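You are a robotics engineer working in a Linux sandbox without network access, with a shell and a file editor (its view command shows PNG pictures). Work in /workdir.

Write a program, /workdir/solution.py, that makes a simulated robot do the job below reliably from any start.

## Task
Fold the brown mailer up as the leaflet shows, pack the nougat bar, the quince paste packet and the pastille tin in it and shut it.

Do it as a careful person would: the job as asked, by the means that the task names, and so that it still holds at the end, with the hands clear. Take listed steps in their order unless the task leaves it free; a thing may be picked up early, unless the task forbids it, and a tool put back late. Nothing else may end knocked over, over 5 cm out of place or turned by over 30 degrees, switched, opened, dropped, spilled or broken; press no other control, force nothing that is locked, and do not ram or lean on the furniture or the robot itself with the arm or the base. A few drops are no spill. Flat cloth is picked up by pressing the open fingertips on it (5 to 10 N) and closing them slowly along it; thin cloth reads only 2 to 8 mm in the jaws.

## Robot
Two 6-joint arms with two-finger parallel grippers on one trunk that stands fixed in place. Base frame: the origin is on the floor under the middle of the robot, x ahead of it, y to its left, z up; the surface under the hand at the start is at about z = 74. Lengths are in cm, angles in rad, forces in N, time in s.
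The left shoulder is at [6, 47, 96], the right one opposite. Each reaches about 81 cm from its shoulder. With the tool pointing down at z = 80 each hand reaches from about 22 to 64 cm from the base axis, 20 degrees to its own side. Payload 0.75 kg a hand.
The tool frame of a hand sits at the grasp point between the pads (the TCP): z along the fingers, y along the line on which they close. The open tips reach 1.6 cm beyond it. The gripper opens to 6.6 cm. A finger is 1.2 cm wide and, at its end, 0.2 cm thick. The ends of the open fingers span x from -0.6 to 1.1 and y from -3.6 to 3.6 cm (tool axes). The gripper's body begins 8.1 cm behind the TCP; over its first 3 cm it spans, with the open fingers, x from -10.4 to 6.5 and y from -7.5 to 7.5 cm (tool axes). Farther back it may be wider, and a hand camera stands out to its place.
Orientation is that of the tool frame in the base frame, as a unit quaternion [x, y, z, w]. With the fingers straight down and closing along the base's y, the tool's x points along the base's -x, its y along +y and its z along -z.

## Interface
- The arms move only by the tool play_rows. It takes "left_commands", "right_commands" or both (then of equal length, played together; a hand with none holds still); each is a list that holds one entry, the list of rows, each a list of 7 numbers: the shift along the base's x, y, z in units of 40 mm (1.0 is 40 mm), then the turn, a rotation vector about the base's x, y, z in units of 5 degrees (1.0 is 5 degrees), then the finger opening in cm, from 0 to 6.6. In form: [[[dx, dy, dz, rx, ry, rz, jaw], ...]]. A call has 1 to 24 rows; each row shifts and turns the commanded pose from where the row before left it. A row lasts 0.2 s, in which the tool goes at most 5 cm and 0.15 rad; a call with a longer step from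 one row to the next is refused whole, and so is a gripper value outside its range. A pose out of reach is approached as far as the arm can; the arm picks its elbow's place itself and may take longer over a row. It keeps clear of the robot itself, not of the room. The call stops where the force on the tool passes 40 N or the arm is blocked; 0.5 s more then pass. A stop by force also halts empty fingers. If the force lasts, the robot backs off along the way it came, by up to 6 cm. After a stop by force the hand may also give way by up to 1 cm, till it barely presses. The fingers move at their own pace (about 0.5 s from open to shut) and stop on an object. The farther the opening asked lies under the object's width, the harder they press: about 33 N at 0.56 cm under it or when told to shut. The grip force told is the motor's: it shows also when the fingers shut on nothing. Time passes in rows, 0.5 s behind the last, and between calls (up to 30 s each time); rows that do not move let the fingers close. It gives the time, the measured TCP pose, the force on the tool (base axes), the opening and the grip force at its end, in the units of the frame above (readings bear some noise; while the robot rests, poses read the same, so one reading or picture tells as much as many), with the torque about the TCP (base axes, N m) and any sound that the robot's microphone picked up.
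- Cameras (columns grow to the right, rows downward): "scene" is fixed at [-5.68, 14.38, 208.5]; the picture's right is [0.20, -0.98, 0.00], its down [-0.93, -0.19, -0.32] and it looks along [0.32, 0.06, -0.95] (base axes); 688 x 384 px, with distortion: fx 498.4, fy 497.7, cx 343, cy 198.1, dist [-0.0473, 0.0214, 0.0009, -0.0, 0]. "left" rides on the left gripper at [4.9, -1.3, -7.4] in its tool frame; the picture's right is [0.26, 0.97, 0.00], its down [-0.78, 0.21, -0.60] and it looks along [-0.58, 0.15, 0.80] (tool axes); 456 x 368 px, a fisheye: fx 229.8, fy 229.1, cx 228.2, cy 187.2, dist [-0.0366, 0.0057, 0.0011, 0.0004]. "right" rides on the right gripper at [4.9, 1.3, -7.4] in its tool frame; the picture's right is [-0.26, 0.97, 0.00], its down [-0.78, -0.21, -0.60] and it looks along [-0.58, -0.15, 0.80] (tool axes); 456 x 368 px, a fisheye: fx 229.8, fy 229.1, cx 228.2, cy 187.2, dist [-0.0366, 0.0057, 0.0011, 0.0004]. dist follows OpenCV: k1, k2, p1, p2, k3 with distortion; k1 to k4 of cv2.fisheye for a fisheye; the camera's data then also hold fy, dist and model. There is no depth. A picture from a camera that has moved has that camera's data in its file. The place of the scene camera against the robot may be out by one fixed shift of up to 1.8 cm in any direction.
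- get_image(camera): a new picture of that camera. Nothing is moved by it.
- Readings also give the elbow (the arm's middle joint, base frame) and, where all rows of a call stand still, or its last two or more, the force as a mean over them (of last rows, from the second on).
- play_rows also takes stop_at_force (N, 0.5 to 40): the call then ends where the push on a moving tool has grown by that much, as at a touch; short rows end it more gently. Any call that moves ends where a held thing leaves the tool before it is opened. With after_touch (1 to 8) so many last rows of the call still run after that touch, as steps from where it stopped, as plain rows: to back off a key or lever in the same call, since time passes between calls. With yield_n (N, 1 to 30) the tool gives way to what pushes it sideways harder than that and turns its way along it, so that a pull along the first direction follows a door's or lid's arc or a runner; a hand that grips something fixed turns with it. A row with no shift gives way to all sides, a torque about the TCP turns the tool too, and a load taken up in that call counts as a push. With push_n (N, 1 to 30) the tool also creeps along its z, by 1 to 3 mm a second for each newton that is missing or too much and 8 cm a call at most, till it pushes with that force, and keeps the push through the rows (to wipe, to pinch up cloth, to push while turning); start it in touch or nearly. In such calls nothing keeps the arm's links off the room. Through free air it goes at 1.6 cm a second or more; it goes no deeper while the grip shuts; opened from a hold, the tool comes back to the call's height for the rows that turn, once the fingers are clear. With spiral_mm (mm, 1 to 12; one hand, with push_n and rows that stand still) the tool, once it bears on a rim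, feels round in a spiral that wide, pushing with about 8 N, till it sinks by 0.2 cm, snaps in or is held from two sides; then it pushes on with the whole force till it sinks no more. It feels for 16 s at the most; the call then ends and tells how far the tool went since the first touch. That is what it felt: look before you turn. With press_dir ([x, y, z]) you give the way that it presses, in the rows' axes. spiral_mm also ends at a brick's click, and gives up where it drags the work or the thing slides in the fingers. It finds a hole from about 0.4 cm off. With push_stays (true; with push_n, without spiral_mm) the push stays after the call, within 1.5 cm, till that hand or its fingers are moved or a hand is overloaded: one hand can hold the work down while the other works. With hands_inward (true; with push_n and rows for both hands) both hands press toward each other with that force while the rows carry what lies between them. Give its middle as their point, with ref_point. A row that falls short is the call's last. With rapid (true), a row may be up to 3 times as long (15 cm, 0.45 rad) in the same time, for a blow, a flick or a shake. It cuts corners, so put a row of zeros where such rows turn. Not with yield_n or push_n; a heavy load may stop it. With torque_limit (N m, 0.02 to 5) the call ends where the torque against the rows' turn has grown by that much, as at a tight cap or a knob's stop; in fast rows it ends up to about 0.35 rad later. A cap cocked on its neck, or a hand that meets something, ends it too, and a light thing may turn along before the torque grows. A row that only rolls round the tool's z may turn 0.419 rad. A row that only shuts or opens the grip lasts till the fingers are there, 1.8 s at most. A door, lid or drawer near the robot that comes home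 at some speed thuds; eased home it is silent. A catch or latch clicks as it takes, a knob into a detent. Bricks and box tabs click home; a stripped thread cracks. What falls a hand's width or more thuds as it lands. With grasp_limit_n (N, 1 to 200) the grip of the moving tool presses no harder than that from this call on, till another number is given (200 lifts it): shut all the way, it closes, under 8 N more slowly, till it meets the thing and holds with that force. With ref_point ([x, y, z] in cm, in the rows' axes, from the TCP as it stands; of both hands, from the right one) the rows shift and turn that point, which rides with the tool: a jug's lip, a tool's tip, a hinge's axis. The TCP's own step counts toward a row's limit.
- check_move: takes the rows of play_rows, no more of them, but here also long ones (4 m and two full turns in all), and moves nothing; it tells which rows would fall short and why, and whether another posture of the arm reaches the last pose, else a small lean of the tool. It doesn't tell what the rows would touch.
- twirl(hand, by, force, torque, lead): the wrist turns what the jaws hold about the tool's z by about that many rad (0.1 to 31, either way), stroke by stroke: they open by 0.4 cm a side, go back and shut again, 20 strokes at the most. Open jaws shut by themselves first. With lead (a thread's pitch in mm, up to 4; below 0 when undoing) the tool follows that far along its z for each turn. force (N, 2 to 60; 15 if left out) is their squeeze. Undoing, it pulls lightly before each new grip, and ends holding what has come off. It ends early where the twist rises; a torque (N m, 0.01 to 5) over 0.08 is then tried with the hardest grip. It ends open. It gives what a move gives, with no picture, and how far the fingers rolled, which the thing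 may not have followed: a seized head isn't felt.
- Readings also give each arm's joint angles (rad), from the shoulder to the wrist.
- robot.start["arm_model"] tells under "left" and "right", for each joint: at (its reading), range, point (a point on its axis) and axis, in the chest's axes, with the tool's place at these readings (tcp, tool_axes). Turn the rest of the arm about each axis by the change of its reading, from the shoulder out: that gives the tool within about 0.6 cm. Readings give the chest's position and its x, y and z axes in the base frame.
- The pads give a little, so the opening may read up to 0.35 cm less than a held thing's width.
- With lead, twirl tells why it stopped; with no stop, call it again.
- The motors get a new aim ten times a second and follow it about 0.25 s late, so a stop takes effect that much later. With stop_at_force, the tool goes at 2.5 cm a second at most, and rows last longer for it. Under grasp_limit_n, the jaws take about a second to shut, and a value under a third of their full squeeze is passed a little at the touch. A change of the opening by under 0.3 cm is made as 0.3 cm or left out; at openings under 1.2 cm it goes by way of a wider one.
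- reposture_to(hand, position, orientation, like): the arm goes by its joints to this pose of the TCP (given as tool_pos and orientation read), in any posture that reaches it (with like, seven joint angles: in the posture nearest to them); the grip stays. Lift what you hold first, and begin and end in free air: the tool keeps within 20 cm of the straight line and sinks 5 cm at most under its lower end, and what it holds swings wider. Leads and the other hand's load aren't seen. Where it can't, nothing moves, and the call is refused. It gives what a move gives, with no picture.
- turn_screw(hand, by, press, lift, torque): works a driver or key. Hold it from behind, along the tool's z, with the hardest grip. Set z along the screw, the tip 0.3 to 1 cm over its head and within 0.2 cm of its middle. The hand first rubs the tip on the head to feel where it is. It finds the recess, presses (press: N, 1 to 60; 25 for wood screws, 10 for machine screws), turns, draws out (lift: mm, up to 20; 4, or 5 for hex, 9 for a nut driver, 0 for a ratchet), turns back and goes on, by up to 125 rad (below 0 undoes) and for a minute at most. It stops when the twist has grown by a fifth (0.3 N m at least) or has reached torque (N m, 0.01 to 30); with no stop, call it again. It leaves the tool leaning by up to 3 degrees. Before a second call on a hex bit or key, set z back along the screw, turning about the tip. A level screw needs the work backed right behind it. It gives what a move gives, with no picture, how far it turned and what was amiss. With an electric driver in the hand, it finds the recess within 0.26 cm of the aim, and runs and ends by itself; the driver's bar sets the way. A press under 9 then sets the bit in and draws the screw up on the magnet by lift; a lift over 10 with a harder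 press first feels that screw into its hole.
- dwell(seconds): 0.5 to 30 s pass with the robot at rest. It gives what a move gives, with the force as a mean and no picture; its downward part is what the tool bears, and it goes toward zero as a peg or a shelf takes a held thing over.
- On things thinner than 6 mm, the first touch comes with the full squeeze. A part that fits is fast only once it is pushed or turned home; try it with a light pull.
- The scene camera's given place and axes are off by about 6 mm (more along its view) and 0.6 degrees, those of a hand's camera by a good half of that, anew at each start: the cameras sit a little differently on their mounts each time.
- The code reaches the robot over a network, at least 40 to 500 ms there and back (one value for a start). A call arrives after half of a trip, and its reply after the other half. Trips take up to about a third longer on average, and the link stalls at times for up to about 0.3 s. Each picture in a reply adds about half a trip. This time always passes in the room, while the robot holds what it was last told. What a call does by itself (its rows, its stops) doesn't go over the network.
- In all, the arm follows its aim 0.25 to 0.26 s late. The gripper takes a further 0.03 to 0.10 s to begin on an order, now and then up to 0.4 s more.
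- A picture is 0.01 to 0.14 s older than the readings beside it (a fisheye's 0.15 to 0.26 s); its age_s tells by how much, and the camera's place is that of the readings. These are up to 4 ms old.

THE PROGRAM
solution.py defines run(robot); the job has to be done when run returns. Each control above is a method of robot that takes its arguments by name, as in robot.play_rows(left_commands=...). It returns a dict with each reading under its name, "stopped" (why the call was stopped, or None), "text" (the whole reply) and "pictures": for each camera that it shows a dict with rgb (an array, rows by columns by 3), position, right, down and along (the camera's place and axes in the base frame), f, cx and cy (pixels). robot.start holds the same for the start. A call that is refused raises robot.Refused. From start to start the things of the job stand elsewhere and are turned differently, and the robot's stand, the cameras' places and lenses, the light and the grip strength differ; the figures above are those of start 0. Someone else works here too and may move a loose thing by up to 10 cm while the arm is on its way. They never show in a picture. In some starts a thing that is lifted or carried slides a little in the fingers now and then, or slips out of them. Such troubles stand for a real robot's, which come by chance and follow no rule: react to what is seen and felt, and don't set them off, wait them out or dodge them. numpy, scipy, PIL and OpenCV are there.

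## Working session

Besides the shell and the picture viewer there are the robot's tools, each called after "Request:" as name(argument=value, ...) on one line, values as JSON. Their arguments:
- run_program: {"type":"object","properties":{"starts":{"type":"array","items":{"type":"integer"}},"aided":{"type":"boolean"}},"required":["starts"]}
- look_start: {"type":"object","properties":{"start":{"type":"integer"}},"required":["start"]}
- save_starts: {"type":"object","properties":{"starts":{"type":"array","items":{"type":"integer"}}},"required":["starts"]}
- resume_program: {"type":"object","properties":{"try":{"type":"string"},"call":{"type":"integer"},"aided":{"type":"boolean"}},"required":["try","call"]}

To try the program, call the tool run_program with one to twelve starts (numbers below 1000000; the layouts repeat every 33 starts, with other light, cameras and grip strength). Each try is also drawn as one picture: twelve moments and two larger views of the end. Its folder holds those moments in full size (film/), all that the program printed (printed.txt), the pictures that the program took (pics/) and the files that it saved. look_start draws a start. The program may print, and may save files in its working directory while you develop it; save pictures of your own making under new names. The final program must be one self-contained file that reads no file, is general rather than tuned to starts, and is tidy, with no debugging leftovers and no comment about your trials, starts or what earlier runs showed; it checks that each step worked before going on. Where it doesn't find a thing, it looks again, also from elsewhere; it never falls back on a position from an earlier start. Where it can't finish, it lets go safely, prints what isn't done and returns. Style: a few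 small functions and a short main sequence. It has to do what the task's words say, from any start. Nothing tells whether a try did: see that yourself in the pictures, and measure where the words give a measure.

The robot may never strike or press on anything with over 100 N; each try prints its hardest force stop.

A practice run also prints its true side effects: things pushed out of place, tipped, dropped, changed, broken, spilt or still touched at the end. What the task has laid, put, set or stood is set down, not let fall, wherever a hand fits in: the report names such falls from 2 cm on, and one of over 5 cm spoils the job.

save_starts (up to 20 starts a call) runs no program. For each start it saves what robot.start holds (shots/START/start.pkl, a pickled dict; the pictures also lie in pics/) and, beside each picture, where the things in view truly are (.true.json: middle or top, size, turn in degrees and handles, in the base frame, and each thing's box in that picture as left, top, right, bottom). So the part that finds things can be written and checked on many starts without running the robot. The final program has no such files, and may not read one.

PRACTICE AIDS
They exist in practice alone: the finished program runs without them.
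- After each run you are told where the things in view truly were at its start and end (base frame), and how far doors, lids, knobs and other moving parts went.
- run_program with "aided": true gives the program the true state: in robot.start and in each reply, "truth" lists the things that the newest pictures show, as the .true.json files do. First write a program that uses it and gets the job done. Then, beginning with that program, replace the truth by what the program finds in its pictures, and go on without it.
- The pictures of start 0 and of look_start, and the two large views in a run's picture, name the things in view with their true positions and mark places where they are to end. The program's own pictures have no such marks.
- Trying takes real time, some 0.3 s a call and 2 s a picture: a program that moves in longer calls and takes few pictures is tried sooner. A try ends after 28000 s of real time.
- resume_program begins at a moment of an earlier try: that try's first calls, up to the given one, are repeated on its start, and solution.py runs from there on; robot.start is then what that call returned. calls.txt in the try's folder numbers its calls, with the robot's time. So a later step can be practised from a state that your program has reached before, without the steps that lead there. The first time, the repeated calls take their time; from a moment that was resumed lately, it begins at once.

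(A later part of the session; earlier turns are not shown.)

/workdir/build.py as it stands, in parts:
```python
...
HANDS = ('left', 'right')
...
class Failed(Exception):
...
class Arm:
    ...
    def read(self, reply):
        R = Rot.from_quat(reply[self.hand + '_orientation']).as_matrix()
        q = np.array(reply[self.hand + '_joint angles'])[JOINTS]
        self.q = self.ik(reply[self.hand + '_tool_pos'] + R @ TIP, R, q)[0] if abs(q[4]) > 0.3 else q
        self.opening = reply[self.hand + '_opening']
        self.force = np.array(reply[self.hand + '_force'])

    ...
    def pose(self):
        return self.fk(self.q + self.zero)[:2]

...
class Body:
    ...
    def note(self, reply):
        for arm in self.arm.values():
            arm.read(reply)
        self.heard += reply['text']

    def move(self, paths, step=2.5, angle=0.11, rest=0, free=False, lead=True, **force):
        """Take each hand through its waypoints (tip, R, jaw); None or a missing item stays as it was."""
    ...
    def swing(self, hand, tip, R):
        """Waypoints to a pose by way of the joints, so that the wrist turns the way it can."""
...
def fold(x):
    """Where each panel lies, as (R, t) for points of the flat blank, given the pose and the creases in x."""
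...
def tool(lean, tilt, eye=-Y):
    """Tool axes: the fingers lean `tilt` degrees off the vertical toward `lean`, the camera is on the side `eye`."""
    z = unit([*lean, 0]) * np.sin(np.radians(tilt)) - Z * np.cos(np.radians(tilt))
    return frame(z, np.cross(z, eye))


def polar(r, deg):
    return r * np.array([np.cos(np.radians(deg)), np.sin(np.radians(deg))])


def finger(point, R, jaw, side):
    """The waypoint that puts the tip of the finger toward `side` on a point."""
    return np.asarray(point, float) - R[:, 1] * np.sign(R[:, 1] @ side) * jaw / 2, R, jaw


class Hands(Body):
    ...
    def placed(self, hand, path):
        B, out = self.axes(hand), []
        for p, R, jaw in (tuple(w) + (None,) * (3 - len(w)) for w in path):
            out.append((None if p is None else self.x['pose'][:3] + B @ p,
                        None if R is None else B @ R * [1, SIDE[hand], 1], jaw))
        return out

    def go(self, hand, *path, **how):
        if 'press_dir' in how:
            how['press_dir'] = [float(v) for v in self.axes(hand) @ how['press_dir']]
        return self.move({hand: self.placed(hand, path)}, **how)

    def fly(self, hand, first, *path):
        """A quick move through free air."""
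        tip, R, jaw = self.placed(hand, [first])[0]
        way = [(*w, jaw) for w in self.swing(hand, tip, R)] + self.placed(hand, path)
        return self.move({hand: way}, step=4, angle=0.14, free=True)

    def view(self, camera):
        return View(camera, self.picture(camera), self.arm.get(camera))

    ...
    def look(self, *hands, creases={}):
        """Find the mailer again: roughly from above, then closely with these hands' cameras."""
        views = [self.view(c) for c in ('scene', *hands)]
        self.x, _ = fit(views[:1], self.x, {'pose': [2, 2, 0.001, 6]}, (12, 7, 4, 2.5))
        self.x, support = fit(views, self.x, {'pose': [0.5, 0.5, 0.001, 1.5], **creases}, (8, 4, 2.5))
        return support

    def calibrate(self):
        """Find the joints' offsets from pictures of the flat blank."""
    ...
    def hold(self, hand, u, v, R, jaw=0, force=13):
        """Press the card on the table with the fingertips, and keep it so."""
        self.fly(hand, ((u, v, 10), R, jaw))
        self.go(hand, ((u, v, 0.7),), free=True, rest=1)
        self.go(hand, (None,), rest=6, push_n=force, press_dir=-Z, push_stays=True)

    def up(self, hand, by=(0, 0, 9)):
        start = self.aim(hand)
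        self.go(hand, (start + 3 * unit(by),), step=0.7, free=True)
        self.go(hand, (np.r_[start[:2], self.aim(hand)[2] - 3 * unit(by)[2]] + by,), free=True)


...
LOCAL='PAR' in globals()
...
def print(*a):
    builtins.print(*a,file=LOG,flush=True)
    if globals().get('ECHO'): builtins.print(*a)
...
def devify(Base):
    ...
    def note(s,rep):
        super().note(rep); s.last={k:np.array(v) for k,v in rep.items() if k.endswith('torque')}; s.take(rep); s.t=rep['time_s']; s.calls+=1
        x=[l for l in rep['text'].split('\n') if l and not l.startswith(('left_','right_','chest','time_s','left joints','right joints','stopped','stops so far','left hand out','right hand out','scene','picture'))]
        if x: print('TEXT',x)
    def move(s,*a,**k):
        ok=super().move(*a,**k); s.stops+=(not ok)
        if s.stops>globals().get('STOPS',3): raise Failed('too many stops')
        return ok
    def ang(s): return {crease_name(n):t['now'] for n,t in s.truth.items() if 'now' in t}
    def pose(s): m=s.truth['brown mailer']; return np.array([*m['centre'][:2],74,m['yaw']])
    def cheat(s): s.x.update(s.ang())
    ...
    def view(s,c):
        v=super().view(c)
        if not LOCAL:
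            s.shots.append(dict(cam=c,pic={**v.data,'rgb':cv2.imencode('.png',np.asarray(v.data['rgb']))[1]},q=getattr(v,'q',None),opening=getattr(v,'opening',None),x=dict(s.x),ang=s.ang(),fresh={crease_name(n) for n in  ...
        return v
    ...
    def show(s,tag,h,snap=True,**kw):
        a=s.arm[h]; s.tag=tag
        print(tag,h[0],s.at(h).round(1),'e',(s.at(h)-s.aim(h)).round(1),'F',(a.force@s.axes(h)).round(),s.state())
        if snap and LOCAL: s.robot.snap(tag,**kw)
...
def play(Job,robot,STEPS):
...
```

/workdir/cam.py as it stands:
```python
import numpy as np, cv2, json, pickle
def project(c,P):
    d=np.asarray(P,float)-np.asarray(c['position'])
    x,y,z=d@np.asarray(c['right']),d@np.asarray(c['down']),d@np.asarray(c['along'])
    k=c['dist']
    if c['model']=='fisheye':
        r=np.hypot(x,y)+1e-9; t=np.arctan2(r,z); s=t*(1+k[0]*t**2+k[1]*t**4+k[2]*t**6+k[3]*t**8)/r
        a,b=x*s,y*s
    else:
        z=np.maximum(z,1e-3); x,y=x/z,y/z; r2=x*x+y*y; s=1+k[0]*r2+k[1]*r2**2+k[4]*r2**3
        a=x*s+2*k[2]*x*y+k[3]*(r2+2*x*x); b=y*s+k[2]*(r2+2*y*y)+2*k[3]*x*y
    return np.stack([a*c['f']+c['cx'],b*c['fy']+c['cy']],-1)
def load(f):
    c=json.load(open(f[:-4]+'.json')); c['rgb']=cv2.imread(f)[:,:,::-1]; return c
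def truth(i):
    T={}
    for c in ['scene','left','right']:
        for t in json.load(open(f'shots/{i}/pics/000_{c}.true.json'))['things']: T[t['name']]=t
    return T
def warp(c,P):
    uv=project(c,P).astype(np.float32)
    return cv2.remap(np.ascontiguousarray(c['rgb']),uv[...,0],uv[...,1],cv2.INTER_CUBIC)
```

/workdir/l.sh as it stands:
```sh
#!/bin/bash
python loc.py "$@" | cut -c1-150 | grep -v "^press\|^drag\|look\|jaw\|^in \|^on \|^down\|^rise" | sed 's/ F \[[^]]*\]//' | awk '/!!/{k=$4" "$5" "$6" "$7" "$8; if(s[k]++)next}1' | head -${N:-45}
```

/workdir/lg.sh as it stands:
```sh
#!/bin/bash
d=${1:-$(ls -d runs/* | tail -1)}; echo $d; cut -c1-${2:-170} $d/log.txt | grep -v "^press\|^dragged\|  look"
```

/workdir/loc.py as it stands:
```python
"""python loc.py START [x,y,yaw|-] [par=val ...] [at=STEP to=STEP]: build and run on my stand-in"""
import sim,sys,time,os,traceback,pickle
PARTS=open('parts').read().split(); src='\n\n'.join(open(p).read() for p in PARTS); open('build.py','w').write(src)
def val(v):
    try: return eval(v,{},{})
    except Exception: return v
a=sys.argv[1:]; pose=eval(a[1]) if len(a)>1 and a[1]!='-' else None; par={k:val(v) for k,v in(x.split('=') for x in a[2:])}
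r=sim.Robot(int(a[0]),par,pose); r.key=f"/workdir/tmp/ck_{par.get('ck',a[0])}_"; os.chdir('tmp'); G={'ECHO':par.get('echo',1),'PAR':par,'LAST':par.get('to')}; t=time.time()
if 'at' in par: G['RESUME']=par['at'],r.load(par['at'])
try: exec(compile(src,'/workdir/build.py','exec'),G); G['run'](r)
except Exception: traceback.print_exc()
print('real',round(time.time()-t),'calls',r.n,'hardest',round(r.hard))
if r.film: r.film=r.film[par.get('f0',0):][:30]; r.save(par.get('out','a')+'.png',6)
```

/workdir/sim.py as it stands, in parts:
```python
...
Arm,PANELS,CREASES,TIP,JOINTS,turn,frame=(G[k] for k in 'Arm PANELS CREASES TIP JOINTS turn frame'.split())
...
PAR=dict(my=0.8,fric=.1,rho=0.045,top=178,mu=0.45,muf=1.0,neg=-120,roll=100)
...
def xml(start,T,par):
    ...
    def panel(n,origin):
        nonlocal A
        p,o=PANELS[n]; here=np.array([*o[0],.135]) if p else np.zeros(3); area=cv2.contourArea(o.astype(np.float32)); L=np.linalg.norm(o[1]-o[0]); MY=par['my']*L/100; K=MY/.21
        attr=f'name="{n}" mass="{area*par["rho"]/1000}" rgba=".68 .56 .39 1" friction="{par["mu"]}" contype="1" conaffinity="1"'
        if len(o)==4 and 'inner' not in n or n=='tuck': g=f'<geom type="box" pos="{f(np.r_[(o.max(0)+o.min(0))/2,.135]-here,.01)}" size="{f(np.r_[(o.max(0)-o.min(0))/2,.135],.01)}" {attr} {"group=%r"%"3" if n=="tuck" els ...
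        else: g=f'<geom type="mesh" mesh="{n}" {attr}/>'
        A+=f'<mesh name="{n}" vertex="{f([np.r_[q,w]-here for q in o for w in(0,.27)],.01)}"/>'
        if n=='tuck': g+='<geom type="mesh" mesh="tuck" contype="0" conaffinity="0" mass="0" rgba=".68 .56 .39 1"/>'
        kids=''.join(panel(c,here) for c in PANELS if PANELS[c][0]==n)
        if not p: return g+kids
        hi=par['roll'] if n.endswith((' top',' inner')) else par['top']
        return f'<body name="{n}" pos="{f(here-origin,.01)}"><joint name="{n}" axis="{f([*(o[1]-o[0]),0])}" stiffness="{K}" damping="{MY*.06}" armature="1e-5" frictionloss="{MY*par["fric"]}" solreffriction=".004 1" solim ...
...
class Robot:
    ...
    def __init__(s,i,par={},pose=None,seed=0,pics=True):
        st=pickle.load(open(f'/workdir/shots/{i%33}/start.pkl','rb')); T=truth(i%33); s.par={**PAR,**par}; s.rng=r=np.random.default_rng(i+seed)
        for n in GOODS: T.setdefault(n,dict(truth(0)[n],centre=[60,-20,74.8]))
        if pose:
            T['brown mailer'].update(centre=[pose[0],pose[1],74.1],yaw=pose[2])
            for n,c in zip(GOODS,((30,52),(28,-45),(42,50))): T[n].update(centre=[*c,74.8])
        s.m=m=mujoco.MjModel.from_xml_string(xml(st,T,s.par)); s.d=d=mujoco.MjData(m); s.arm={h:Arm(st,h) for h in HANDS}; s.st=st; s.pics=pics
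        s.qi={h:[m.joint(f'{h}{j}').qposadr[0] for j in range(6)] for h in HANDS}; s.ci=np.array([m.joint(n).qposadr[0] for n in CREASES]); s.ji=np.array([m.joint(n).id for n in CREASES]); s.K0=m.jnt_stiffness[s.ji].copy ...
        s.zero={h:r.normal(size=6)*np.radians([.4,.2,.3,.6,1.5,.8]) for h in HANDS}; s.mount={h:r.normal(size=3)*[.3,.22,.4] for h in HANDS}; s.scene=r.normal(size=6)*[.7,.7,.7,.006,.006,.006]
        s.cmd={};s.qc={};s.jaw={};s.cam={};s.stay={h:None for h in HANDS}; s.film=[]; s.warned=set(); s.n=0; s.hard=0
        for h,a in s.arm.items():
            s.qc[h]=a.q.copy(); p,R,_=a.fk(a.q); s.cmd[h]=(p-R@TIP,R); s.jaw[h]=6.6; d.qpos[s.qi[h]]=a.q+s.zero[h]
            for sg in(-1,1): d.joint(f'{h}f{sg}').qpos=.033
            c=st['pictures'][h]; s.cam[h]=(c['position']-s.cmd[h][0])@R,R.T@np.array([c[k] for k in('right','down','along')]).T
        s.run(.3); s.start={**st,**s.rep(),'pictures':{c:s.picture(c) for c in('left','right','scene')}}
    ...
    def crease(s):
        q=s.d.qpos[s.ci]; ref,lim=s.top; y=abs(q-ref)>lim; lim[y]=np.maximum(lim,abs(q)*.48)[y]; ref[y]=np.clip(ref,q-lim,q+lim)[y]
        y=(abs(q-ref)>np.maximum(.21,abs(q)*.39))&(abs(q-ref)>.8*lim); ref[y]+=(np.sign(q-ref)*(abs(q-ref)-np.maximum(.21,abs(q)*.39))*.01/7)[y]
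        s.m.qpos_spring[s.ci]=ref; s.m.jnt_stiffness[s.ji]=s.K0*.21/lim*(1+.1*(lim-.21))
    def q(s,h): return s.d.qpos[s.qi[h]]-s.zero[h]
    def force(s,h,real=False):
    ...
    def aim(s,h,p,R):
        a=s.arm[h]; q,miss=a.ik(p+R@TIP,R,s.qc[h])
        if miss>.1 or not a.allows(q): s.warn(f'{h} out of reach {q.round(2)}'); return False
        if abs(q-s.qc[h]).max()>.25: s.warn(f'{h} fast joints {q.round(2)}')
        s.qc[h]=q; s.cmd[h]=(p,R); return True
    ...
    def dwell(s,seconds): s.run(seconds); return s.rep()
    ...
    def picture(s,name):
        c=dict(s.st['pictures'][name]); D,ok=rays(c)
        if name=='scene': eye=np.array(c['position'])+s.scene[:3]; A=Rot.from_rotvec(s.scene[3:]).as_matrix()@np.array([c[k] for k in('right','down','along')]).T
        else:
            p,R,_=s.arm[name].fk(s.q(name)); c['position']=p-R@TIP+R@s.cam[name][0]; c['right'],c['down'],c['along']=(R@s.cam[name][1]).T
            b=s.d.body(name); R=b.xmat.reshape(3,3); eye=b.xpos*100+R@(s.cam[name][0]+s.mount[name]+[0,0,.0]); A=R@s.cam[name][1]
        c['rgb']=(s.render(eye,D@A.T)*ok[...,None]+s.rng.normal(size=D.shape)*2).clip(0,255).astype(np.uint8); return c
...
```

```bash
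cd /workdir; cut -c1-150 runs/012_start6/log.txt | tail -32; cat runs/021_start39/calls.txt | sed -n 30,50p | cut -c1-200
```

```text
off r p [22.4 -0.4  6.6] e [-0.   0.1 -1.8] F [-10.   7.  -5.] box [34.5, 12.1, 74.1] -93 t0 Ri=5
scoop pos 2.2 20 3
down r p [22.3  0.   0.7] e [-0.1  0.  -0.5] F [ 5. -4.  6.] box [34.5, 12.1, 74.1] -93 t0 Ri=5
STOP stopped in row 8 (right hand): the force on the tool passed its limit at 40 N (the readings are from after the stop); the commanded pose is now t
in r p [21.1  0.2  0.7] e [0. 0. 0.] F [-0.  3.  4.] box [34.6, 12.2, 74.1] -93 t0 Ri=5
up 1.6 r p [21.   0.2  1.5] e [-0.3  0.6 -0.6] F [10. -6.  2.] box [35.0, 14.2, 74.2] -93 t0 Ro=2 Ri=7
up 2.6 r p [21.4  0.1  1.4] e [ 0.1  0.5 -1.7] F [ 5. -2. -4.] box [35.0, 14.2, 74.2] -93 t0 Ri=7
up 3.6 r p [21.3 -0.   1.9] e [ 0.1  0.4 -2.3] F [ 3. -2. -8.] box [35.0, 14.2, 74.2] -93 t0 Ri=7
up 4.6 r p [21.   0.1  2.8] e [ 0.2  0.5 -2.3] F [ 3. -2. -7.] box [35.0, 14.2, 74.2] -93 t0 Ri=7
up 5.6 r p [20.5  0.1  3.8] e [ 0.1  0.5 -2.4] F [ 3. -1. -7.] box [35.0, 14.2, 74.2] -93 t0 Ri=7
up 6.4 r p [19.8  0.1  4.6] e [ 0.   0.5 -2.4] F [ 4. -1. -7.] box [35.0, 14.2, 74.2] -93 t0 Ri=7
off r p [23.   0.3  7. ] e [-0.8  0.7 -1.5] F [-10.   7.  -4.] box [35.0, 14.2, 74.2] -93 t0 Ri=7
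scoop force 8 45 0
down r p [23.8  0.3  0.7] e [-0.1  0.3 -0. ] F [ 3. -4. -1.] box [35.0, 14.2, 74.2] -93 t0 Ri=7
in r p [22.6  0.5  1.5] e [-1.1  0.9  0.9] F [10. -7.  5.] box [35.1, 15.4, 74.1] -92 t0 Rt=2 Ri=9
up 1.6 r p [22.7  0.7  1.7] e [-1.9  0.6  0. ] F [ 8. -4.  1.] box [35.4, 16.2, 74.1] -94 t0 Ro=1 Rt=2 Ri=9
up 2.6 r p [22.7  0.7  2.1] e [-3.1  0.3 -0.5] F [ 7. -2. -2.] box [36.1, 17.4, 74.1] -96 t0 Ro=3 Rt=3 Ri=9
up 3.6 r p [22.6  0.5  2.8] e [-4.3  0.1 -0.9] F [ 6. -2. -3.] box [36.7, 18.6, 74.1] -97 t0 Ro=4 Rt=4 Ri=11
up 4.6 r p [22.5  0.5  3.7] e [-5.6 -0.  -1. ] F [ 7. -2. -3.] box [37.2, 20.0, 74.1] -98 t0 Ro=6 Rt=6 Ri=13
up 5.6 r p [22.   0.8  4.9] e [-7.  -0.4 -0.7] F [ 8. -2. -2.] box [37.8, 21.4, 74.1] -100 t0 Ro=10 Rt=9 Ri=16
off r p [25.4  1.3  6.4] e [-7.6 -0.3 -0.8] F [-11.   5.  -7.] box [37.8, 21.4, 74.2] -100 t0 Ri=6
scoop pos 1.5 45 0
down r p [23.8  0.   0.4] e [-0.1  0.  -0.3] F [13. -7. 10.] box [37.8, 21.4, 74.2] -100 t0 Ri=6
in r p [22.7  0.6  0.4] e [ 0.4  0.7 -0.3] F [21. -6. 18.] box [38.5, 22.3, 74.2] -101 t0 Ri=6
up 1.6 r p [22.8  0.5  0.3] e [ 0.3  0.7 -1.3] F [7. 0. 2.] box [38.6, 22.4, 74.1] -101 t0 Ri=6
up 2.6 r p [23.   0.2  0.3] e [ 0.5  0.5 -2.4] F [-3.  4. -8.] box [38.6, 22.4, 74.1] -101 t0 Ri=6
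up 3.6 r p [22.9 -0.   1.1] e [ 0.5  0.2 -2.6] F [-4.  3. -8.] box [38.6, 22.4, 74.1] -101 t0 Ro=1 Ri=6
up 4.6 r p [22.8 -0.1  1.7] e [ 0.8  0.1 -2.9] F [ 3.  0. -6.] box [38.6, 22.4, 74.1] -101 t0 Ro=3 Rt=1 Ri=7
up 5.6 r p [22.5 -0.1  2.4] e [ 1.   0.2 -3.2] F [ 5. -1. -5.] box [38.6, 22.4, 74.2] -101 t0 Ro=3 Rt=5 Ri=11
up 6.4 r p [22.2 -0.1  3.3] e [ 0.9  0.3 -3.2] F [ 5. -0. -6.] box [38.8, 22.7, 74.1] -101 t0 Ro=3 Rt=9 Ri=16
off r p [25.2  0.1  5.8] e [-0.1  0.4 -2.2] F [-12.   4.  -8.] box [38.8, 22.8, 74.2] -101 t0 Ri=6
time 91.8
30 42.8 s get_image
31 44.7 s play_rows
32 46.4 s play_rows
33 48.5 s play_rows
34 54.1 s play_rows
35 55.1 s play_rows
36 55.3 s get_image
37 55.6 s get_image
38 56.0 s get_image
39 57.7 s play_rows
40 59.2 s play_rows
41 61.0 s play_rows
42 61.2 s get_image
43 61.7 s get_image
44 63.3 s play_rows
45 65.9 s play_rows
46 66.1 s get_image
47 68.2 s play_rows
48 68.5 s get_image
49 70.6 s play_rows
50 70.8 s get_image
```

```bash
cd /workdir; for d in runs/017* runs/018* runs/019* runs/020* runs/021*; do echo $d $(stat -c %y $d/solution.py | cut -c9-19) $(stat -c %y $d/log.txt | cut -c9-19) $(stat -c %y $d/film.png | cut -c9-19) $(tail -1 $d/calls.txt) pics $(ls $d/pics | grep -c png); done; stat -c %y solution.py; ./lg.sh runs/021_start26 120 | sed -n 49,100p | grep -v "jaw\|^on\|^in\|^down"
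```

```text
runs/017_start26 28 12:02:25 28 12:10:03 01 00:00:00 70 93.6 s get_image pics 32
runs/017_start6 28 12:02:26 28 12:11:38 01 00:00:00 79 109.7 s get_image pics 36
runs/018_start26 28 12:16:24 28 12:25:57 01 00:00:00 98 130.3 s play_rows pics 45
runs/018_start6 28 12:16:25 28 12:24:07 01 00:00:00 79 110.0 s get_image pics 36
runs/019_start6 28 12:30:59 28 12:45:03 01 00:00:00 86 122.2 s get_image pics 25
runs/020_start26 28 12:52:18 28 13:09:23 01 00:00:00 91 152.7 s get_image pics 33
runs/020_start39 28 12:53:09 28 13:11:05 01 00:00:00 96 178.4 s get_image pics 33
runs/020_start59 28 12:52:09 28 13:06:27 01 00:00:00 75 128.0 s play_rows pics 21
runs/020_start6 28 12:52:17 28 13:06:59 01 00:00:00 74 133.6 s play_rows pics 21
runs/020_start72 28 12:52:16 28 13:08:09 01 00:00:00 74 148.5 s play_rows pics 21
runs/020_start92 28 12:53:14 28 13:06:03 01 00:00:00 75 128.2 s play_rows pics 21
runs/021_start26 28 13:38:57 28 14:09:09 01 00:00:00 210 305.2 s get_image pics 96
runs/021_start39 28 13:38:56 28 14:12:12 01 00:00:00 211 337.4 s get_image pics 97
runs/021_start59 28 13:38:51 28 13:48:42 01 00:00:00 93 99.8 s get_image pics 48
runs/021_start6 28 13:38:56 28 13:51:56 01 00:00:00 93 126.9 s get_image pics 49
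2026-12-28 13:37:12.640954316 +0000
rise r [11.7 18.9  1. ] e [ 0.6  0.3 -1.2] F [ 7. -3. -4.] box[-0.2  0.1  0.5] Rw=7 F=83?
rise r [11.  19.2  3.2] e [ 0.7  0.6 -0.9] F [ 18. -17.   2.] box[-0.3  0.2 -0.5] Rw=31 F=83?
off r [12.3 17.9  1.7] e [0. 0. 0.] F [-4.  4.  2.] box[-0.1 -0.1  0.6] Rw=10 F=83?
== back call 153 t 191.6
hold l [ 1.5 -1.3  0.2] e [-0.5  0.6  0. ] F [11. -9. 19.] box[ 0.8  0.4 -0.4] Rw=10 F=83
under r [ 9.4 16.3  3.1] e [ 0.4 -0.2 -0.4] F [ 7. -9.  5.] box[-0.1 -0.  -0.2] Rw=15 F=83
back 42 r [10.2 11.3  8.3] e [ 1.   0.5 -1. ] F [ -4.  11. -10.] box[-0.1 -0.   0.8] B=31 Rw=30 F=83 lid=6
deeper r [ 5.9 16.2  3.4] e [ 0.5 -0.3 -0.8] F [  7. -10.   5.] box[-0.1 -0.  -0.2] B=10 Rw=16 F=83
back 55 r [ 7.7 10.5  7.9] e [ 1.3  0.6 -1.1] F [-6. 11. -9.] box[-0.1 -0.  -0.2] B=46 Rw=21 F=83 lid=5
back 88 r [8.5 5.8 8.7] e [ 1.7  1.3 -0.7] F [-5.  9. -8.] box[-0.1 -0.  -0.2] B=78 Rw=19 F=83 lid=5
back 38 r [ 6.7 12.7  7.6] e [ 0.6  0.3 -0.6] F [ 4. -6.  6.] box[-0.1 -0.  -0.2] B=37 Rw=17 F=83
== over call 177 t 235.6
hold l [18.7  0.6  0.6] e [-0.3  0.6  0. ] F [  7. -10.  18.] box[-0.7  1.5  0.7] B=31? Rw=14 F=83?
   pressed level -0.91 z 0.639 F [ 6.65 -9.7  17.8 ] T [0.35 0.09 0.02]
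   yield level -0.73 z 0.636 F [ 4.56 -7.78 20.8 ] T [0.48 0.09 0.08]
   yield level 0.0 z 0.581 F [ 3.76 -0.82 21.6 ] T [ 0.54 -0.18 -0.3 ]
behind r [ 7.7 15.1  2.3] e [ 1.4  1.  -0.5] F [ 17. -10.  10.] box[-1.   1.6 -0.3]t6 B=16 Rw=48 Lt=3 Lo=2 F=83? lid=-3
back 90 r [7.1 7.8 9.1] e [0.8 1.6 0.6] F [10. 18.  4.] box[0.  1.2 2.7]t12 B=70 Rw=54 Lt=8 Lo=2 Lbe=-2 F=83? lid=-53
STOP stopped in row 6 (right hand): the arm was blocked (hand on something outside); the commanded pose is now the measu
back 120 r [9.  7.5 7. ] e [0. 0. 0.] F [ 8. -3.  1.] box[0.8 1.4 4.7]t9 Li=2 B=63 Rw=82 Lt=4 Lo=2 F=83? lid=-46
back 138 r [ 3.4 -1.2  3. ] e [ 0.2 -2.5 -1.5] F [14. -6.  4.] box[ 9.8 -7.9  7.7]t1 Rbe=2 B=47 Rw=90 Lbe=-5 F=83? lid=-
back 148 r [ 3.4 -1.3  1.8] e [ 0.4 -2.2 -1.6] F [-8. 12. -1.] box[10.1 -8.7  9.7]t1 B=41 Rw=86 Lbe=-4 F=83? lid=-28
dwelt r [ 3.4 -1.5  2. ] e [ 0.4 -2.4 -1.5] F [ 1.  6. -1.] box[10.1 -8.7 10.7]t1 B=43 Rw=87 Lbe=-4 F=83? lid=-29
back 70 r [5.4 6.3 6.2] e [-0.9 -2.9 -1.7] F [  6. -10.   4.] box[ 8.6 -8.2  3.7]t8 B=33 Rw=48 F=83? lid=-30
  LOST
out r [21.9 16.7  8.4] e [-0.9 -2.9 -1.5] F [-5.  8. -7.] box[0. 0. 0.]t12 B=33 Rw=48 F=84 lid=-30
== rears call 210 t 304.6
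time 304.6
```

```bash
cd /workdir
grep -n "Ri=1[0-9][0-9]\|Ro=1[0-9][0-9]" -A3 runs/012_start*/log.txt | cut -c1-170 | head -20; grep -h "^front\|^dwelt\|^out" runs/018*/log.txt runs/021_start39/log.txt | cut -c1-150 | head -24
```

```text
runs/012_start0/log.txt:23:115,35 r p [2.2 0.3 8.7] e [-0.6  0.4 -0. ] F [ 11. -10.   1.] box [31.2, 8.9, 74.1] -79 t0 Ro=114 Rt=5 Ri=40
runs/012_start0/log.txt:24:130,35 r p [0.1 0.3 6.6] e [-0.6  0.4 -0.1] F [ 11. -10.   3.] box [31.2, 8.9, 74.1] -79 t0 Ro=130 Rt=4 Ri=37
runs/012_start0/log.txt-25-  rest r p [16.3  0.5  9.7] e [-0.5  0.7  0. ] F [-7. 11. -4.] box [31.3, 8.9, 74.1] -79 t0 Ro=66 Rt=2 Ri=30
runs/012_start0/log.txt:26:open r p [6.9 0.3 6.3] e [-0.7  0.4  0.2] F [ 9. -9.  2.] box [31.3, 8.9, 74.1] -79 t0 Ro=118 Rt=4 Ri=37
runs/012_start0/log.txt:27:f105 jaw 5.8 5.81 r p [6.9 0.2 5.4] e [-0.7  0.4  0.2] F [-2.  2.  4.] box [31.3, 8.9, 74.1] -79 t0 Ro=125 Rt=4 Ri=38
runs/012_start0/log.txt:28:f120 jaw 4.9 5.0 r p [6.8 0.3 4.8] e [-0.7  0.5  0.3] F [ 10. -10.   3.] box [31.3, 8.9, 74.1] -79 t0 Ro=134 Rt=3 Ri=31
runs/012_start0/log.txt:29:f135 jaw 3.9 3.92 r p [7.1 0.3 4.1] e [-0.6  0.5  0.2] F [10. -9.  3.] box [31.3, 8.9, 74.1] -79 t0 Ro=138 Rt=2 Ri=30
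runs/012_start0/log.txt:30:f150 jaw 3.1 3.11 r p [7.3 0.2 3.6] e [-0.7  0.4  0.3] F [ 12. -10.   4.] box [31.3, 8.9, 74.1] -79 t0 Ro=138 Rt=2 Ri=30
runs/012_start0/log.txt:31:f165 jaw 2.2 2.24 r p [7.8 0.3 3.1] e [-0.6  0.4  0.2] F [ 13. -10.   3.] box [31.3, 8.9, 74.1] -79 t0 Ro=136 Rt=1 Ri=30
runs/012_start0/log.txt:32:f180 jaw 1.2 1.15 r p [8.6 0.3 2.3] e [-0.3  0.4 -0.3] F [-13.  12.  -3.] box [31.3, 8.9, 74.1] -79 t0 Ro=128 Rt=1 Ri=30
runs/012_start0/log.txt:33:squeeze 0.28 r p [8.7 0.2 2.3] e [-0.3  0.4 -0.3] F [ 3. -2. -5.] box [31.3, 8.9, 74.1] -79 t0 Ro=118 Rt=1 Ri=30
runs/012_start0/log.txt:34:opened r p [9.  0.5 2.4] e [ 0.   0.6 -0.2] F [ 4. -1. -1.] box [31.3, 8.9, 74.1] -79 t0 Ro=140 Ri=29
runs/012_start0/log.txt-35-up r p [ 8.3  0.1 11.1] e [-0.6  0.3 -0.6] F [ 1. -1. -6.] box [31.3, 8.9, 74.1] -79 t0 Ro=96 Ri=29
runs/012_start0/log.txt-36-time 106.5
front 55 r [ 5.  -6.5  4.9] e [-0.   0.  -0.5] F [ 2. -7. -6.] box[-0.  -0.2 -0.1] F=50
front 90 r [ 5.  -3.7  5.7] e [-0.   0.3 -0.3] F [  7. -14.   4.] box[-0.  -0.2 -0.1] F=94
front 130 r [ 5.  -0.9  4.2] e [-0.   0.2 -0.3] F [  7. -14.   5.] box[-0.  -0.2 -0.1] Rfe=-2 Lfe=-2 F=136
front 145 r [4.9 0.  4. ] e [-0.1  0.2  0.5] F [ 13. -29.  16.] box[-0.3 -0.3 -1.1] Rfe=-9 Lfe=-9 F=139
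front 156 r [4.8 0.5 4. ] e [0. 0. 0.] F [-4.  7.  5.] box[-0.7 -0.5 -2.1] Rfe=-11 Lfe=-11 F=140
front 167 r [4.1 2.3 3.7] e [0. 0. 0.] F [-2.  2.  6.] box[-1.6 -1.6 -5.1] Rfe=-18 Lfe=-18 F=145
front 178 r [3.8 3.6 3.4] e [0. 0. 0.] F [-5. 10.  6.] box[-2.4 -2.2 -8.1] Rfe=-30 Lfe=-30 F=149
front 188 r [3.7 3.8 2.5] e [-1.3  3.   2.7] F [  7. -15.  31.] box[-2.9 -2.6 -9.1] Rfe=-47 Lfe=-47 F=154
front 110 r [ 4.8 -1.6  2.9] e [-0.2  1.1 -2.6] F [-8. 13. -2.] box[ 0.1 -0.5 -0.1] Rfe=-33 Lfe=-33 F=146
front 60 r [ 4.8 -5.5  2.4] e [-0.2  0.7 -3.2] F [-8. 11. -5.] box[ 0.1 -0.5 -0.1] Rfe=-27 Lfe=-27 F=91
front 130 r [ 5.  -0.4  1.5] e [-0.   0.8 -3. ] F [  8. -13.   3.] box[-3.4 -1.8 -4.1] Rfe=-27 Lfe=-27 F=94
front 150 r [5.1 0.9 0.5] e [ 0.1  0.8 -2.6] F [  8. -16.   8.] box[-4.4 -2.2 -6.1] Rfe=-27 Lfe=-27 F=91
front 165 r [5.  1.5 0.4] e [-0.   0.9 -1.5] F [ 13. -28.  23.] box[-4.8 -2.5 -6.1] Rfe=-27 Lfe=-27 F=91
front 178 r [4.9 1.8 0.5] e [0. 0. 0.] F [-5.  9.  4.] box[-5.1 -2.7 -6.1] Rfe=-27 Lfe=-27 F=91
front 188 r [4.7 2.3 0.5] e [0. 0. 0.] F [-5.  8.  3.] box[-5.6 -3.  -6.1] Rfe=-27 Lfe=-27 F=91
front 95 r [ 5.2 -3.8  5.5] e [-0.4 -0.3 -0.3] F [-12.   5.  -3.] box[-0.4 -0.2 -1.5] F=88
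front 125 r [ 5.9 -1.3  5.1] e [0.2 0.1 0.4] F [  8. -13.   3.] box[-0.4 -0.1 -1.5] F=122
front 138 r [ 6.  -0.3  4.5] e [0.3 0.3 0.5] F [  7. -14.   4.] box[-0.4 -0.1 -1.5] F=135
dwelt r [ 6.  -0.1  4.4] e [0.4 0.5 0.4] F [ 2. -8.  4.] box[-0.4 -0.1 -1.5] Rfe=-5 F=137 Lfe=-5
front 70 r [ 5.8 -5.1  5.9] e [0.3 0.2 0. ] F [11. -8.  1.] box[-0.4 -0.1 -1.5] F=82
out r [ 6.1 -4.  15.1] e [-0.3  0.3  0.2] F [-0.  1. -5.] box[-0.1 -0.1 -0.2] F=82
dwelt r [2.9 2.3 2.7] e [-0.1  1.4 -0.7] F [11. 13.  5.] box[ 5.3 -4.5  5.8]t14 F=81? B=76 Lt=12 Lo=2 Rw=147 lid=-78
out r [18.2 12.1  7.9] e [-2.  -1.2 -1.9] F [-5. 10. -7.] box[0. 0. 0.]t10 F=81? B=40? Lt=8 Rw=88 lid=-40?
```

```bash
cd /workdir; cp exp.py tmp/exp_021.py; python - <<'E'
s=open('sim.py').read()
a=s.index("        q=s.d.qpos[s.ci]; ref,lim=s.top"); b=s.index("    def q(s,h)")
s=s[:a]+'''        q=s.d.qpos[s.ci]; ref,lim=s.top; y=abs(q-ref)>lim; lim[y]=np.maximum(lim,abs(q)*.42+.14)[y]; ref[y]=np.clip(ref,q-lim,q+lim)[y]
        lo=np.maximum(.26,abs(q)*.33+.14); y=(abs(q-ref)>lo)&(abs(q-ref)>.7*lim); ref[y]+=(np.sign(q-ref)*(abs(q-ref)-lo)*.01/7)[y]
        s.m.qpos_spring[s.ci]=ref; s.m.jnt_stiffness[s.ji]=s.K0*.26/lim*(1+.1*(lim-.26))
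'''+s[b:]
s=s.replace("K=MY/.21","K=MY/.26").replace("np.full(len(CREASES),.21)","np.full(len(CREASES),.26)")
open('sim.py','w').write(s)
E
cat > exp.py <<'E'
FLAT={**dict.fromkeys(CREASES,0.0),'pose':np.zeros(4)}
def ramp(a,*knots): return [np.interp(a,[k[0] for k in knots],[k[i] for k in knots]) for i in range(1,len(knots[0]))]
def riding(panel,point,R,jaw,angles):
    S,t=fold({**FLAT,**angles})[panel]; return S@point+t,S@R,jaw
def opt(b,name,*choices):
    if LOCAL and name in PAR: return choices[PAR[name]]
    return choices[b.seed%len(choices)]
class Job(devify(Hands)):
    bias=np.zeros(4)
    def see(s,*cams):
        if not LOCAL: s.picture('scene')
        s.cheat(); n=s.look(*cams); d=s.x['pose']-s.pose()-s.bias; print('  look',n,d[[0,1,3]])
        if np.abs(d[:2]).max()>.6 or abs(d[3])>2.5: s.x['pose']=s.pose()+s.bias; print('  LOST')
    def peek(s):
        if not LOCAL: s.view('scene')
    def both(s,make,**how): return s.move({h:s.placed(h,make(h)) for h in HANDS},**how)
    def wait(s,t):
        while t>0: s.note(s.robot.dwell(seconds=min(t,30))); t-=30
    def drag(s,goal):
        R=tool((-1,0.35),18); s.move({h:[(*w,0) for w in s.swing(h,*s.placed(h,[((14,0,7),R)])[0][:2])] for h in HANDS},step=4,angle=.14,free=True)
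        s.both(lambda h:[((14,0,0.5),)],free=True,rest=1); s.both(lambda h:[(None,)],rest=6,push_n=4,press_dir=[0,0,-1]); s.show('press','left',False)
        start=s.x['pose']; path={h:[] for h in HANDS}
        for t in np.linspace(0,1,6)[1:]:
            s.x['pose']=start+t*(goal-start)
            for h in HANDS: path[h]+=s.placed(h,[((14,0,0.35),R)])
        s.move(path,step=1.2,rest=1,push_n=3,press_dir=[0,0,-1]); s.show('dragged','left',False)
        s.both(lambda h:[((14,0,4),)],step=1,free=True); s.both(lambda h:[((15,0,10),None,6.6)],free=True); s.see(*HANDS)
    def scoop(s,h,edge,v,L,name,to=38):
        for n in range(4):
            tilt,jaw,P=VAR[(s.seed+n+s.scoops)%len(VAR)] if not LOCAL else VAR[PAR.get('var',0)]
            R=tool((-1,0),tilt); W=lambda u,z:finger((u,v,z),R,jaw,X)
            s.fly(h,W(edge+1.5,5),W(edge+1,1.6))
            if n==0: s.see(h)
            s.go(h,W(edge+.9,.45),step=.8,free=True); s.go(h,(None,),rest=3,push_n=1.5,press_dir=-Z); s.show(f'down',h,False)
            p=s.aim(h); s.go(h,(p-(.9+P)*X,),step=.4,rest=1,push_n=1.5,press_dir=-Z); s.show('slid',h,False)
            p=s.aim(h); arc=lambda a:(p+(polar(L,a)[0]-L,0,polar(L,a)[1]+(.3 if LOCAL else 1)),)
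            s.go(h,*[arc(a) for a in np.linspace(0,to,7)],step=.5); s.peek(); s.show(f'lift {tilt,jaw,P}',h)
            s.go(h,(s.aim(h)+(P+1.5,0,0),),W(edge+1.5,4),step=1.2,free=True); s.see(h); s.show('off',h,False); A=s.ang()
            if A[name]+(A[h+' top']+2*A[h+' outer'] if 'inner' in name else 0)>6: s.scoops+=1; return
        raise Failed('scoop')
    def take(s,rep): super().take(rep)
    def pinch(s,h,panel,point,R,rise):
        p,S,_=riding(panel,np.array(point),R,0,{panel:rise}); edge=PANELS[panel][1][:,0].max(); z=S[:,2]
        W=lambda u,h:finger((u,p[1]+(u-p[0])*z[1]/z[0],h),S,6.6,X)
        s.fly(h,W(edge+1.5,4)); s.go(h,W(edge+1,.5),step=1,free=True,rest=1); s.go(h,W(p[0]+.4,.5),step=.8); s.show('under',h)
        s.go(h,(p,S,0),step=.7,rest=2); s.show('pinch',h)
VAR=[(50,0,1.2),(50,5,1.2),(58,6,1.2),(50,0,.7),(40,5,1.2),(50,5,.7)]
def place(b):
    print('calib',b.calibrate(),b.x['pose']-b.pose(),np.degrees(b.x['left joints']),np.degrees(b.x['right joints'])); b.bias=b.x['pose']-b.pose()
    b.seed=int(abs(b.bias[3])*1e4); b.scoops=0; shift(b,38,2,-90)
def shift(b,x,y=0,yaw=-91.):
    goal=np.array([x,y,74,yaw])
    for _ in range(3):
        d=np.abs(b.x['pose']-goal)
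        if d[0]<.8 and d[1]<1.5 and d[3]<3: break
        b.drag(goal)
def wing(b):
    b.hold('left',0,14.5,tool((-1,.6),33),0,15); b.show('hold','left',False); b.scoop('right',13.9,18.6,5.65,'right wing'); b.up('left',(-2,-6,9))
def back(b):
    h='right'; b.hold('left',0,-1.9,tool((-1,.5),30,Y),0,16); b.show('hold','left',False); b.see(h)
    R=turn(Z,10)@tool((-1,0),90); point=np.array([10.2,16.3,.135]); b.pinch(h,'right wing',point,R,40)
    def W(a,jaw=0,top=85): return riding('right wing',point,R,jaw,{'back':a,'lid':min(0,top-a),'right wing':ramp(a,(0,40),(50,25))[0]})
    a0=0
    for a1 in(45,85,120,148):
        b.go(h,*[W(a) for a in np.linspace(a0,a1,6)[1:]],step=1.2,rest=1); b.peek(); b.show(f'back {a1}',h); a0=a1
    t=opt(b,'dw',20,60,10,40); b.wait(t); b.peek(); b.show(f'dwelt {t}',h,False)
    b.go(h,W(125,0,80),W(105,0,72),W(88,0,62),step=1.2); p,S,_=W(88,0,62); b.go(h,(None,None,4),rest=1); b.go(h,(p-7*S[:,2],),free=True); b.up('left'); b.see(*HANDS); b.show('out',h)
def ear(b):
    h='right'; b.hold('left',1,-3.5,tool((-1,0),30),0,16); b.show('hold','left',False); b.scoop(h,14.35,-8.3,5.35,'right front ear'); b.up('left')
def front(b):
    h='right'; U=5.5; b.hold('left',0,2,tool((-1,0),33,-Y),0,17); b.show('hold','left',False); b.see(h)
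    R=tool((-1,0),90,Y); point=np.array([10.8,-9.5,.135]); b.pinch(h,'right front ear',point,R,40)
    def W(a): return riding('right front ear',point,R,0,{'front':a,'right front ear':ramp(a,(0,40),(50,25))[0]})
    b.go(h,*[W(a) for a in np.linspace(0,60,6)[1:]],step=1.2,rest=1); b.peek(); b.show('carried',h); b.go(h,W(35)); p,S,_=W(35); b.go(h,(None,None,4),rest=1); b.go(h,(p-6*S[:,2],),free=True); b.up(h); b.see(h); b.show('out',h)
    def W(a):
        r,low,tilt,pitch,jaw=ramp(a,(20,6.45,1.2,8,0,6.6),(45,6.45,1.2,14,0,6.6),(70,5.6,.3,20,5,5),(110,5,0,20,15,3),(150,5,0,15,20,3),(190,5,0,10,20,3)); p=polar(r,a)+polar(.135,a-90)-[0,low]
        return finger((U,-5.65-p[0],p[1]+.135),turn(Y,pitch)@tool((0,1),tilt,-X),jaw,-Y)
    a0=20; F=lambda z:finger((U,-12.6,z),tool((0,1),6,-X),6.6,-Y); b.fly(h,F(8)); b.go(h,F(1),free=True)
    for a1 in(95,140,'dwell',70):
        if a1=='dwell': t=opt(b,'dw',60,10,40,20); b.wait(t); b.peek(); b.show(f'dwelt {t}',h,False); continue
        b.go(h,*[W(a) for a in np.linspace(a0,a1,9)],step=1.2,rest=1,free=a1==95); b.peek(); b.show(f'front {a1}',h); a0=a1
    b.up(h); b.up('left'); b.see(*HANDS); b.show('out',h)
STEPS=[('place',place),('wing',wing),('back',back),('ear',ear),('front',front)]
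class Start(Job):
    def __init__(s,robot): super().__init__(robot); s.x['pose']=s.pose()
def run(robot): play(Start,robot,STEPS)
E
sed -i '/def take(s,rep): super().take(rep)/d' exp.py
sed -i 's/\^in \\|^on \\|^down\\|^rise/^down\\|^slid/' l.sh; cat l.sh; time N=70 ./l.sh 6 -
```

```text
#!/bin/bash
python loc.py "$@" | cut -c1-150 | grep -v "^press\|^drag\|look\|jaw\|^down\|^slid" | sed 's/ F \[[^]]*\]//' | awk '/!!/{k=$4" "$5" "$6" "$7" "$8; if(s[k]++)next}1' | head -${N:-45}
== place call 0 t 0
calib 1121 [0.04 0.26 0.   0.36] [ 0.09  0.13 -0.3   0.01  1.33  1.01] [ 0.43  0.93 -0.76  0.23  0.56 -0.86]
== wing call 19 t 27.1
hold l [-0.7 15.2  0.5] e [-0.7  0.7  0. ] box[-0.5  0.5  0.4] 
lift (50, 0, 1.2) r [11.5 18.6  4. ] e [ 0. -0. -0.] box[-0.2  0.3 -1.9] 
off r [15.6 18.1  4. ] e [0. 0. 0.] box[-0.  -0.  -0.4] 
lift (50, 0, 1.2) r [11.5 18.6  3.9] e [ 0. -0. -0.] box[-0.1  0.2 -2.1] 
off r [15.6 18.1  4. ] e [0. 0. 0.] box[-0.  -0.1 -0.6] 
   !! call 44: right out of reach [ 0.35  1.22  0.8   0.98  1.07 -0.17]
TEXT ['out of reach']
STOP []
lift (50, 0, 1.2) r [12.7 18.6  3.9] e [ 0. -0.  0.] box[-0.  -0.1 -0.7] 
off r [15.5 18.5  4. ] e [ 0. -0.  0.] box[-0.  -0.1 -0.4] 
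FAILED the right hand cannot reach [ 58. -10.  74.] 0.0 [ 0.37  1.24  0.74  0.97  1.09 -0.16]
time 74.3
real 22 calls 51 hardest 38
real	0m22.996s
user	0m22.602s
sys	0m0.206s
```

```bash
cd /workdir; python - <<'E'
s=open('exp.py').read()
a=s.index("    def scoop"); b=s.index("    def pinch")
s=s[:a]+'''    def scoop(s,h,edge,out,eye,L,name,to=38,most=60):
        for n in range(6):
            tilt,jaw,P=VAR[(s.seed+n+s.scoops)%len(VAR)] if not LOCAL else VAR[PAR.get('var',1)+n]
            tilt=min(tilt,most); R=tool(-out[:2],tilt,eye); W=lambda r,z:finger(np.r_[edge,z]+r*out,R,jaw,out)
            s.fly(h,W(1.5,5),W(1,1.6))
            if n==0: s.see(h)
            s.go(h,W(.9,.45),step=.8,free=True); s.go(h,(None,),rest=3,push_n=1.5,press_dir=-Z); s.show(f'down',h,False)
            p=s.aim(h); s.go(h,(p-(.9+P)*out,),step=.4,rest=1,push_n=1.5,press_dir=-Z); s.show('slid',h,False)
            p=s.aim(h); arc=lambda a:(p+(polar(L,a)[0]-L)*out+(polar(L,a)[1]+(.3 if LOCAL else 1))*Z,)
            s.go(h,*[arc(a) for a in np.linspace(0,to,7)],step=.5); s.peek(); s.show(f'lift {tilt,jaw,P}',h)
            s.go(h,(s.aim(h)+(P+1.5)*out,),W(1.5,4),step=1.2,free=True); s.see(h); s.show('off',h,False); A=s.ang()
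            if A[name]+(A[h+' top']+2*A[h+' outer'] if 'inner' in name else 0)>6: s.scoops+=1; return
        raise Failed('scoop')
'''+s[b:]
s=s.replace("shift(b,38,2,-90)","shift(b,41,3,-115)")
a=s.index("def wing(b)"); b=s.index("STEPS=")
s=s[:a]+'''def front(b):
    h='left'; U=6; b.hold('right',-2,2.3,tool((-1,0),36,-Y),0,18); b.show('hold','right',False)
    b.scoop(h,(U,-12.1),-Y,-X,6.45,'front',36,46)
    def W(a):
        r,low,tilt,pitch,jaw=ramp(a,(10,6.45,.6,25,0,6.6),(20,6.45,1.2,25,0,6.6),(45,6.45,1.2,25,0,6.6),(70,5.6,.3,25,5,5),(110,5,0,22,15,3),(150,5,0,15,20,3)); p=polar(r,a)+polar(.135,a-90)-[0,low]
        return finger((U,-5.65-p[0],p[1]+.135),turn(Y,pitch)@tool((0,1),tilt,-X),jaw,-Y)
    a0=10; F=lambda z:finger((U,-12.8,z),tool((0,1),25,-X),6.6,-Y); b.go(h,F(3),F(.6),free=True)
    for a1 in(95,141,'dwell',70):
        if a1=='dwell': t=opt(b,'dw',60,10,40,20); b.wait(t); b.peek(); b.show(f'dwelt {t}',h,False); continue
        b.go(h,*[W(a) for a in np.linspace(a0,a1,9)],step=1.2,rest=1); b.peek(); b.show(f'front {a1}',h); a0=a1
    b.up(h); b.up('right'); b.see(*HANDS); b.show('out',h)
def wing(b):
    b.hold('left',2,14,tool((-1,1),38),0,15); b.show('hold','left',False); b.scoop('right',(13.9,18.4),X,-Y,5.65,'right wing'); b.up('left',(0,-6,10))
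def back(b):
    h='right'; b.hold('left',0,-2,tool((-1,.6),28,Y),0,16); b.show('hold','left',False); b.see(h)
    R=turn(Z,10)@tool((-1,0),90); point=np.array([10.2,16.3,.135]); b.pinch(h,'right wing',point,R,40)
    def W(a,top=72): return riding('right wing',point,R,0,{'back':a,'lid':min(0,top-a),'right wing':ramp(a,(0,40),(50,25))[0]})
    a0=0
    for a1 in(72,110,146):
        b.go(h,*[W(a) for a in np.linspace(a0,a1,6)[1:]],step=1.2,rest=1); b.peek(); b.show(f'back {a1}',h); a0=a1
    t=opt(b,'dw',20,60,10,40); b.wait(t); b.peek(); b.show(f'dwelt {t}',h,False)
    b.go(h,W(125,65),W(105,58),W(88,52),step=1.2); p,S,_=W(88,52); b.go(h,(None,None,4),rest=1); b.go(h,(p-7*S[:,2],),free=True); b.up('left'); b.see(*HANDS); b.show('out',h)
'''+s[b:]
s=s.replace("STEPS=[('place',place),('wing',wing),('back',back),('ear',ear),('front',front)]","STEPS=[('place',place),('front',front),('wing',wing),('back',back)]")
open('exp.py','w').write(s)
E
time N=70 ./l.sh 6 - dw=1
```

```text
== place call 0 t 0
calib 1121 [0.04 0.26 0.   0.36] [ 0.09  0.13 -0.3   0.01  1.33  1.01] [ 0.43  0.93 -0.76  0.23  0.56 -0.86]
== front call 28 t 38.7
hold r [-3.2  2.7  0.2] e [-1.2  0.4  0. ] box[-0.6 -0.9  0.2] 
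   !! call 38: force in row 4
STOP force in row 4
lift (46, 5, 1.2) l [ 6.  -9.4  6. ] e [-0. -0.  0.] box[-0.   0.1 -0.1] 
off l [  6.  -11.9   5.8] e [-0. -0. -0.] box[-0.1  0.1 -0.1] 
   !! call 46: force in row 5
STOP force in row 5
lift (46, 6, 1.2) l [ 5.9 -8.9  6.3] e [-0.  0.  0.] box[-0.1  0.1 -0.1] 
off l [  6.  -11.5   6.2] e [-0.  0.  0.] box[-0.1  0.1 -0.1] 
   !! call 51: near left rail / platform 2
   !! call 52: near left motor / platform 2
lift (46, 0, 0.7) l [  6.  -10.2   4.4] e [-0.   0.   0.2] box[-0.6  0.3  0.5] 
off l [  5.9 -14.2   4.2] e [0. 0. 0.] box[-0.1  0.  -0.2] 
lift (40, 5, 1.2) l [ 6.  -7.8  6.5] e [-0.  -0.   0.8] box[-0.7  0.3  0.9] F=15
off l [  5.8 -12.4   6.4] e [0. 0. 0.] box[-0.1  0.1 -0.1] F=15
FAILED the left hand cannot reach [35. 14. 79.] 0.0 [ 0.97  0.37  2.13 -0.98  0.32 -3.27]
time 101.5
real 24 calls 66 hardest 41
real	0m25.281s
user	0m24.912s
sys	0m0.223s
```

```bash
cd /workdir; python - <<'E'
s=open('exp.py').read()
s=s.replace("""p=s.aim(h); s.go(h,(p-(.9+P)*out,),step=.4,rest=1,push_n=1.5,press_dir=-Z); s.show('slid',h,False)
            p=s.aim(h); arc=lambda a:(p+(polar(L,a)[0]-L)*out+(polar(L,a)[1]+(.3 if LOCAL else 1))*Z,)
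            s.go(h,*[arc(a) for a in np.linspace(0,to,7)],step=.5); s.peek()""","""p=s.aim(h); s.go(h,(p-(.9+(P if P<2 else .3))*out,),step=.4,rest=1,push_n=1.5,press_dir=-Z); s.show('slid',h,False)
            how=dict(push_n=P,press_dir=-out) if P>=2 else {}
            if how: s.go(h,(None,),rest=4,**how); s.show('slid2',h,False)
            p=s.aim(h); arc=lambda a:(p+(polar(L,a)[0]-L)*out+(polar(L,a)[1]+(.3 if LOCAL else 1))*Z,)
            s.go(h,*[arc(a) for a in np.linspace(0,to,7)],step=.5,**how); s.peek()""")
s=s.replace("s.aim(h)+(P+1.5)*out","s.aim(h)+2.5*out")
s=s.replace("VAR=[(50,0,1.2),(50,5,1.2),(58,6,1.2),(50,0,.7),(40,5,1.2),(50,5,.7)]","VAR=[(50,0,5),(50,5,5),(25,5,5),(50,0,.7),(38,5,5),(50,5,.7)]*2")
s=s.replace("turn(Y,pitch)@tool((0,1),tilt,-X),jaw,-Y)","turn(Y,pitch)@tool((0,1),tilt,(-1,-pitch/35,0)),jaw,-Y)").replace("b.hold('right',-2,2.3","b.hold('right',1,2.3").replace("h='left'; U=6;","h='left'; U=5.5;")
open('exp.py','w').write(s)
E
time N=70 ./l.sh 6 - dw=1 at=front
```

```text
== front call 28 t 38.7
hold r [-0.   2.6  0.2] e [-1.   0.3  0. ] box[-0.6 -0.7  0.1] 
   !! call 5: near left rail / platform 2
lift (46, 5, 5) l [ 5.5 -6.8  6. ] e [0. 0. 0.] box[-0.1  0.1 -0.1] 
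off l [  5.5 -11.8   5.9] e [0. 0. 0.] box[-0.1  0.1 -0.1] 
   !! call 16: near left d405 / platform 2
lift (25, 5, 5) l [ 5.5 -6.8  5.1] e [-0.  -0.  -0.1] box[-0.2  0.1  0.7] 
off l [  5.3 -11.6   4.9] e [0. 0. 0.] box[ 0.   0.1 -0.1] 
   !! call 30: near left motor / platform 2
lift (46, 0, 0.7) l [  5.5 -10.2   4.4] e [0.  0.  0.2] box[-0.2  0.2  0.8] F=3
off l [  5.3 -13.8   4.2] e [0. 0. 0.] box[-0.1  0.1 -0.2] F=3
lift (38, 5, 5) l [ 5.5 -6.4  5.6] e [ 0.   0.  -0.1] box[-0.1  0.1 -0.2] F=3
off l [  5.5 -11.5   5.6] e [0. 0. 0.] box[-0.1  0.1 -0.1] F=3
lift (46, 5, 0.7) l [ 5.6 -8.7  5.8] e [ 0.1 -0.3 -0.1] box[-0.1  0.1 -0. ] F=39
off l [  5.5 -11.9   6.1] e [0. 0. 0.] box[-0.1  0.1 -0.1] F=17
FAILED the left hand cannot reach [34. 14. 79.] 0.0 [ 0.99  0.37  2.15 -1.04  0.31 -3.2 ]
time 140.7
real 15 calls 53 hardest 37
real	0m16.043s
user	0m15.692s
sys	0m0.120s
```

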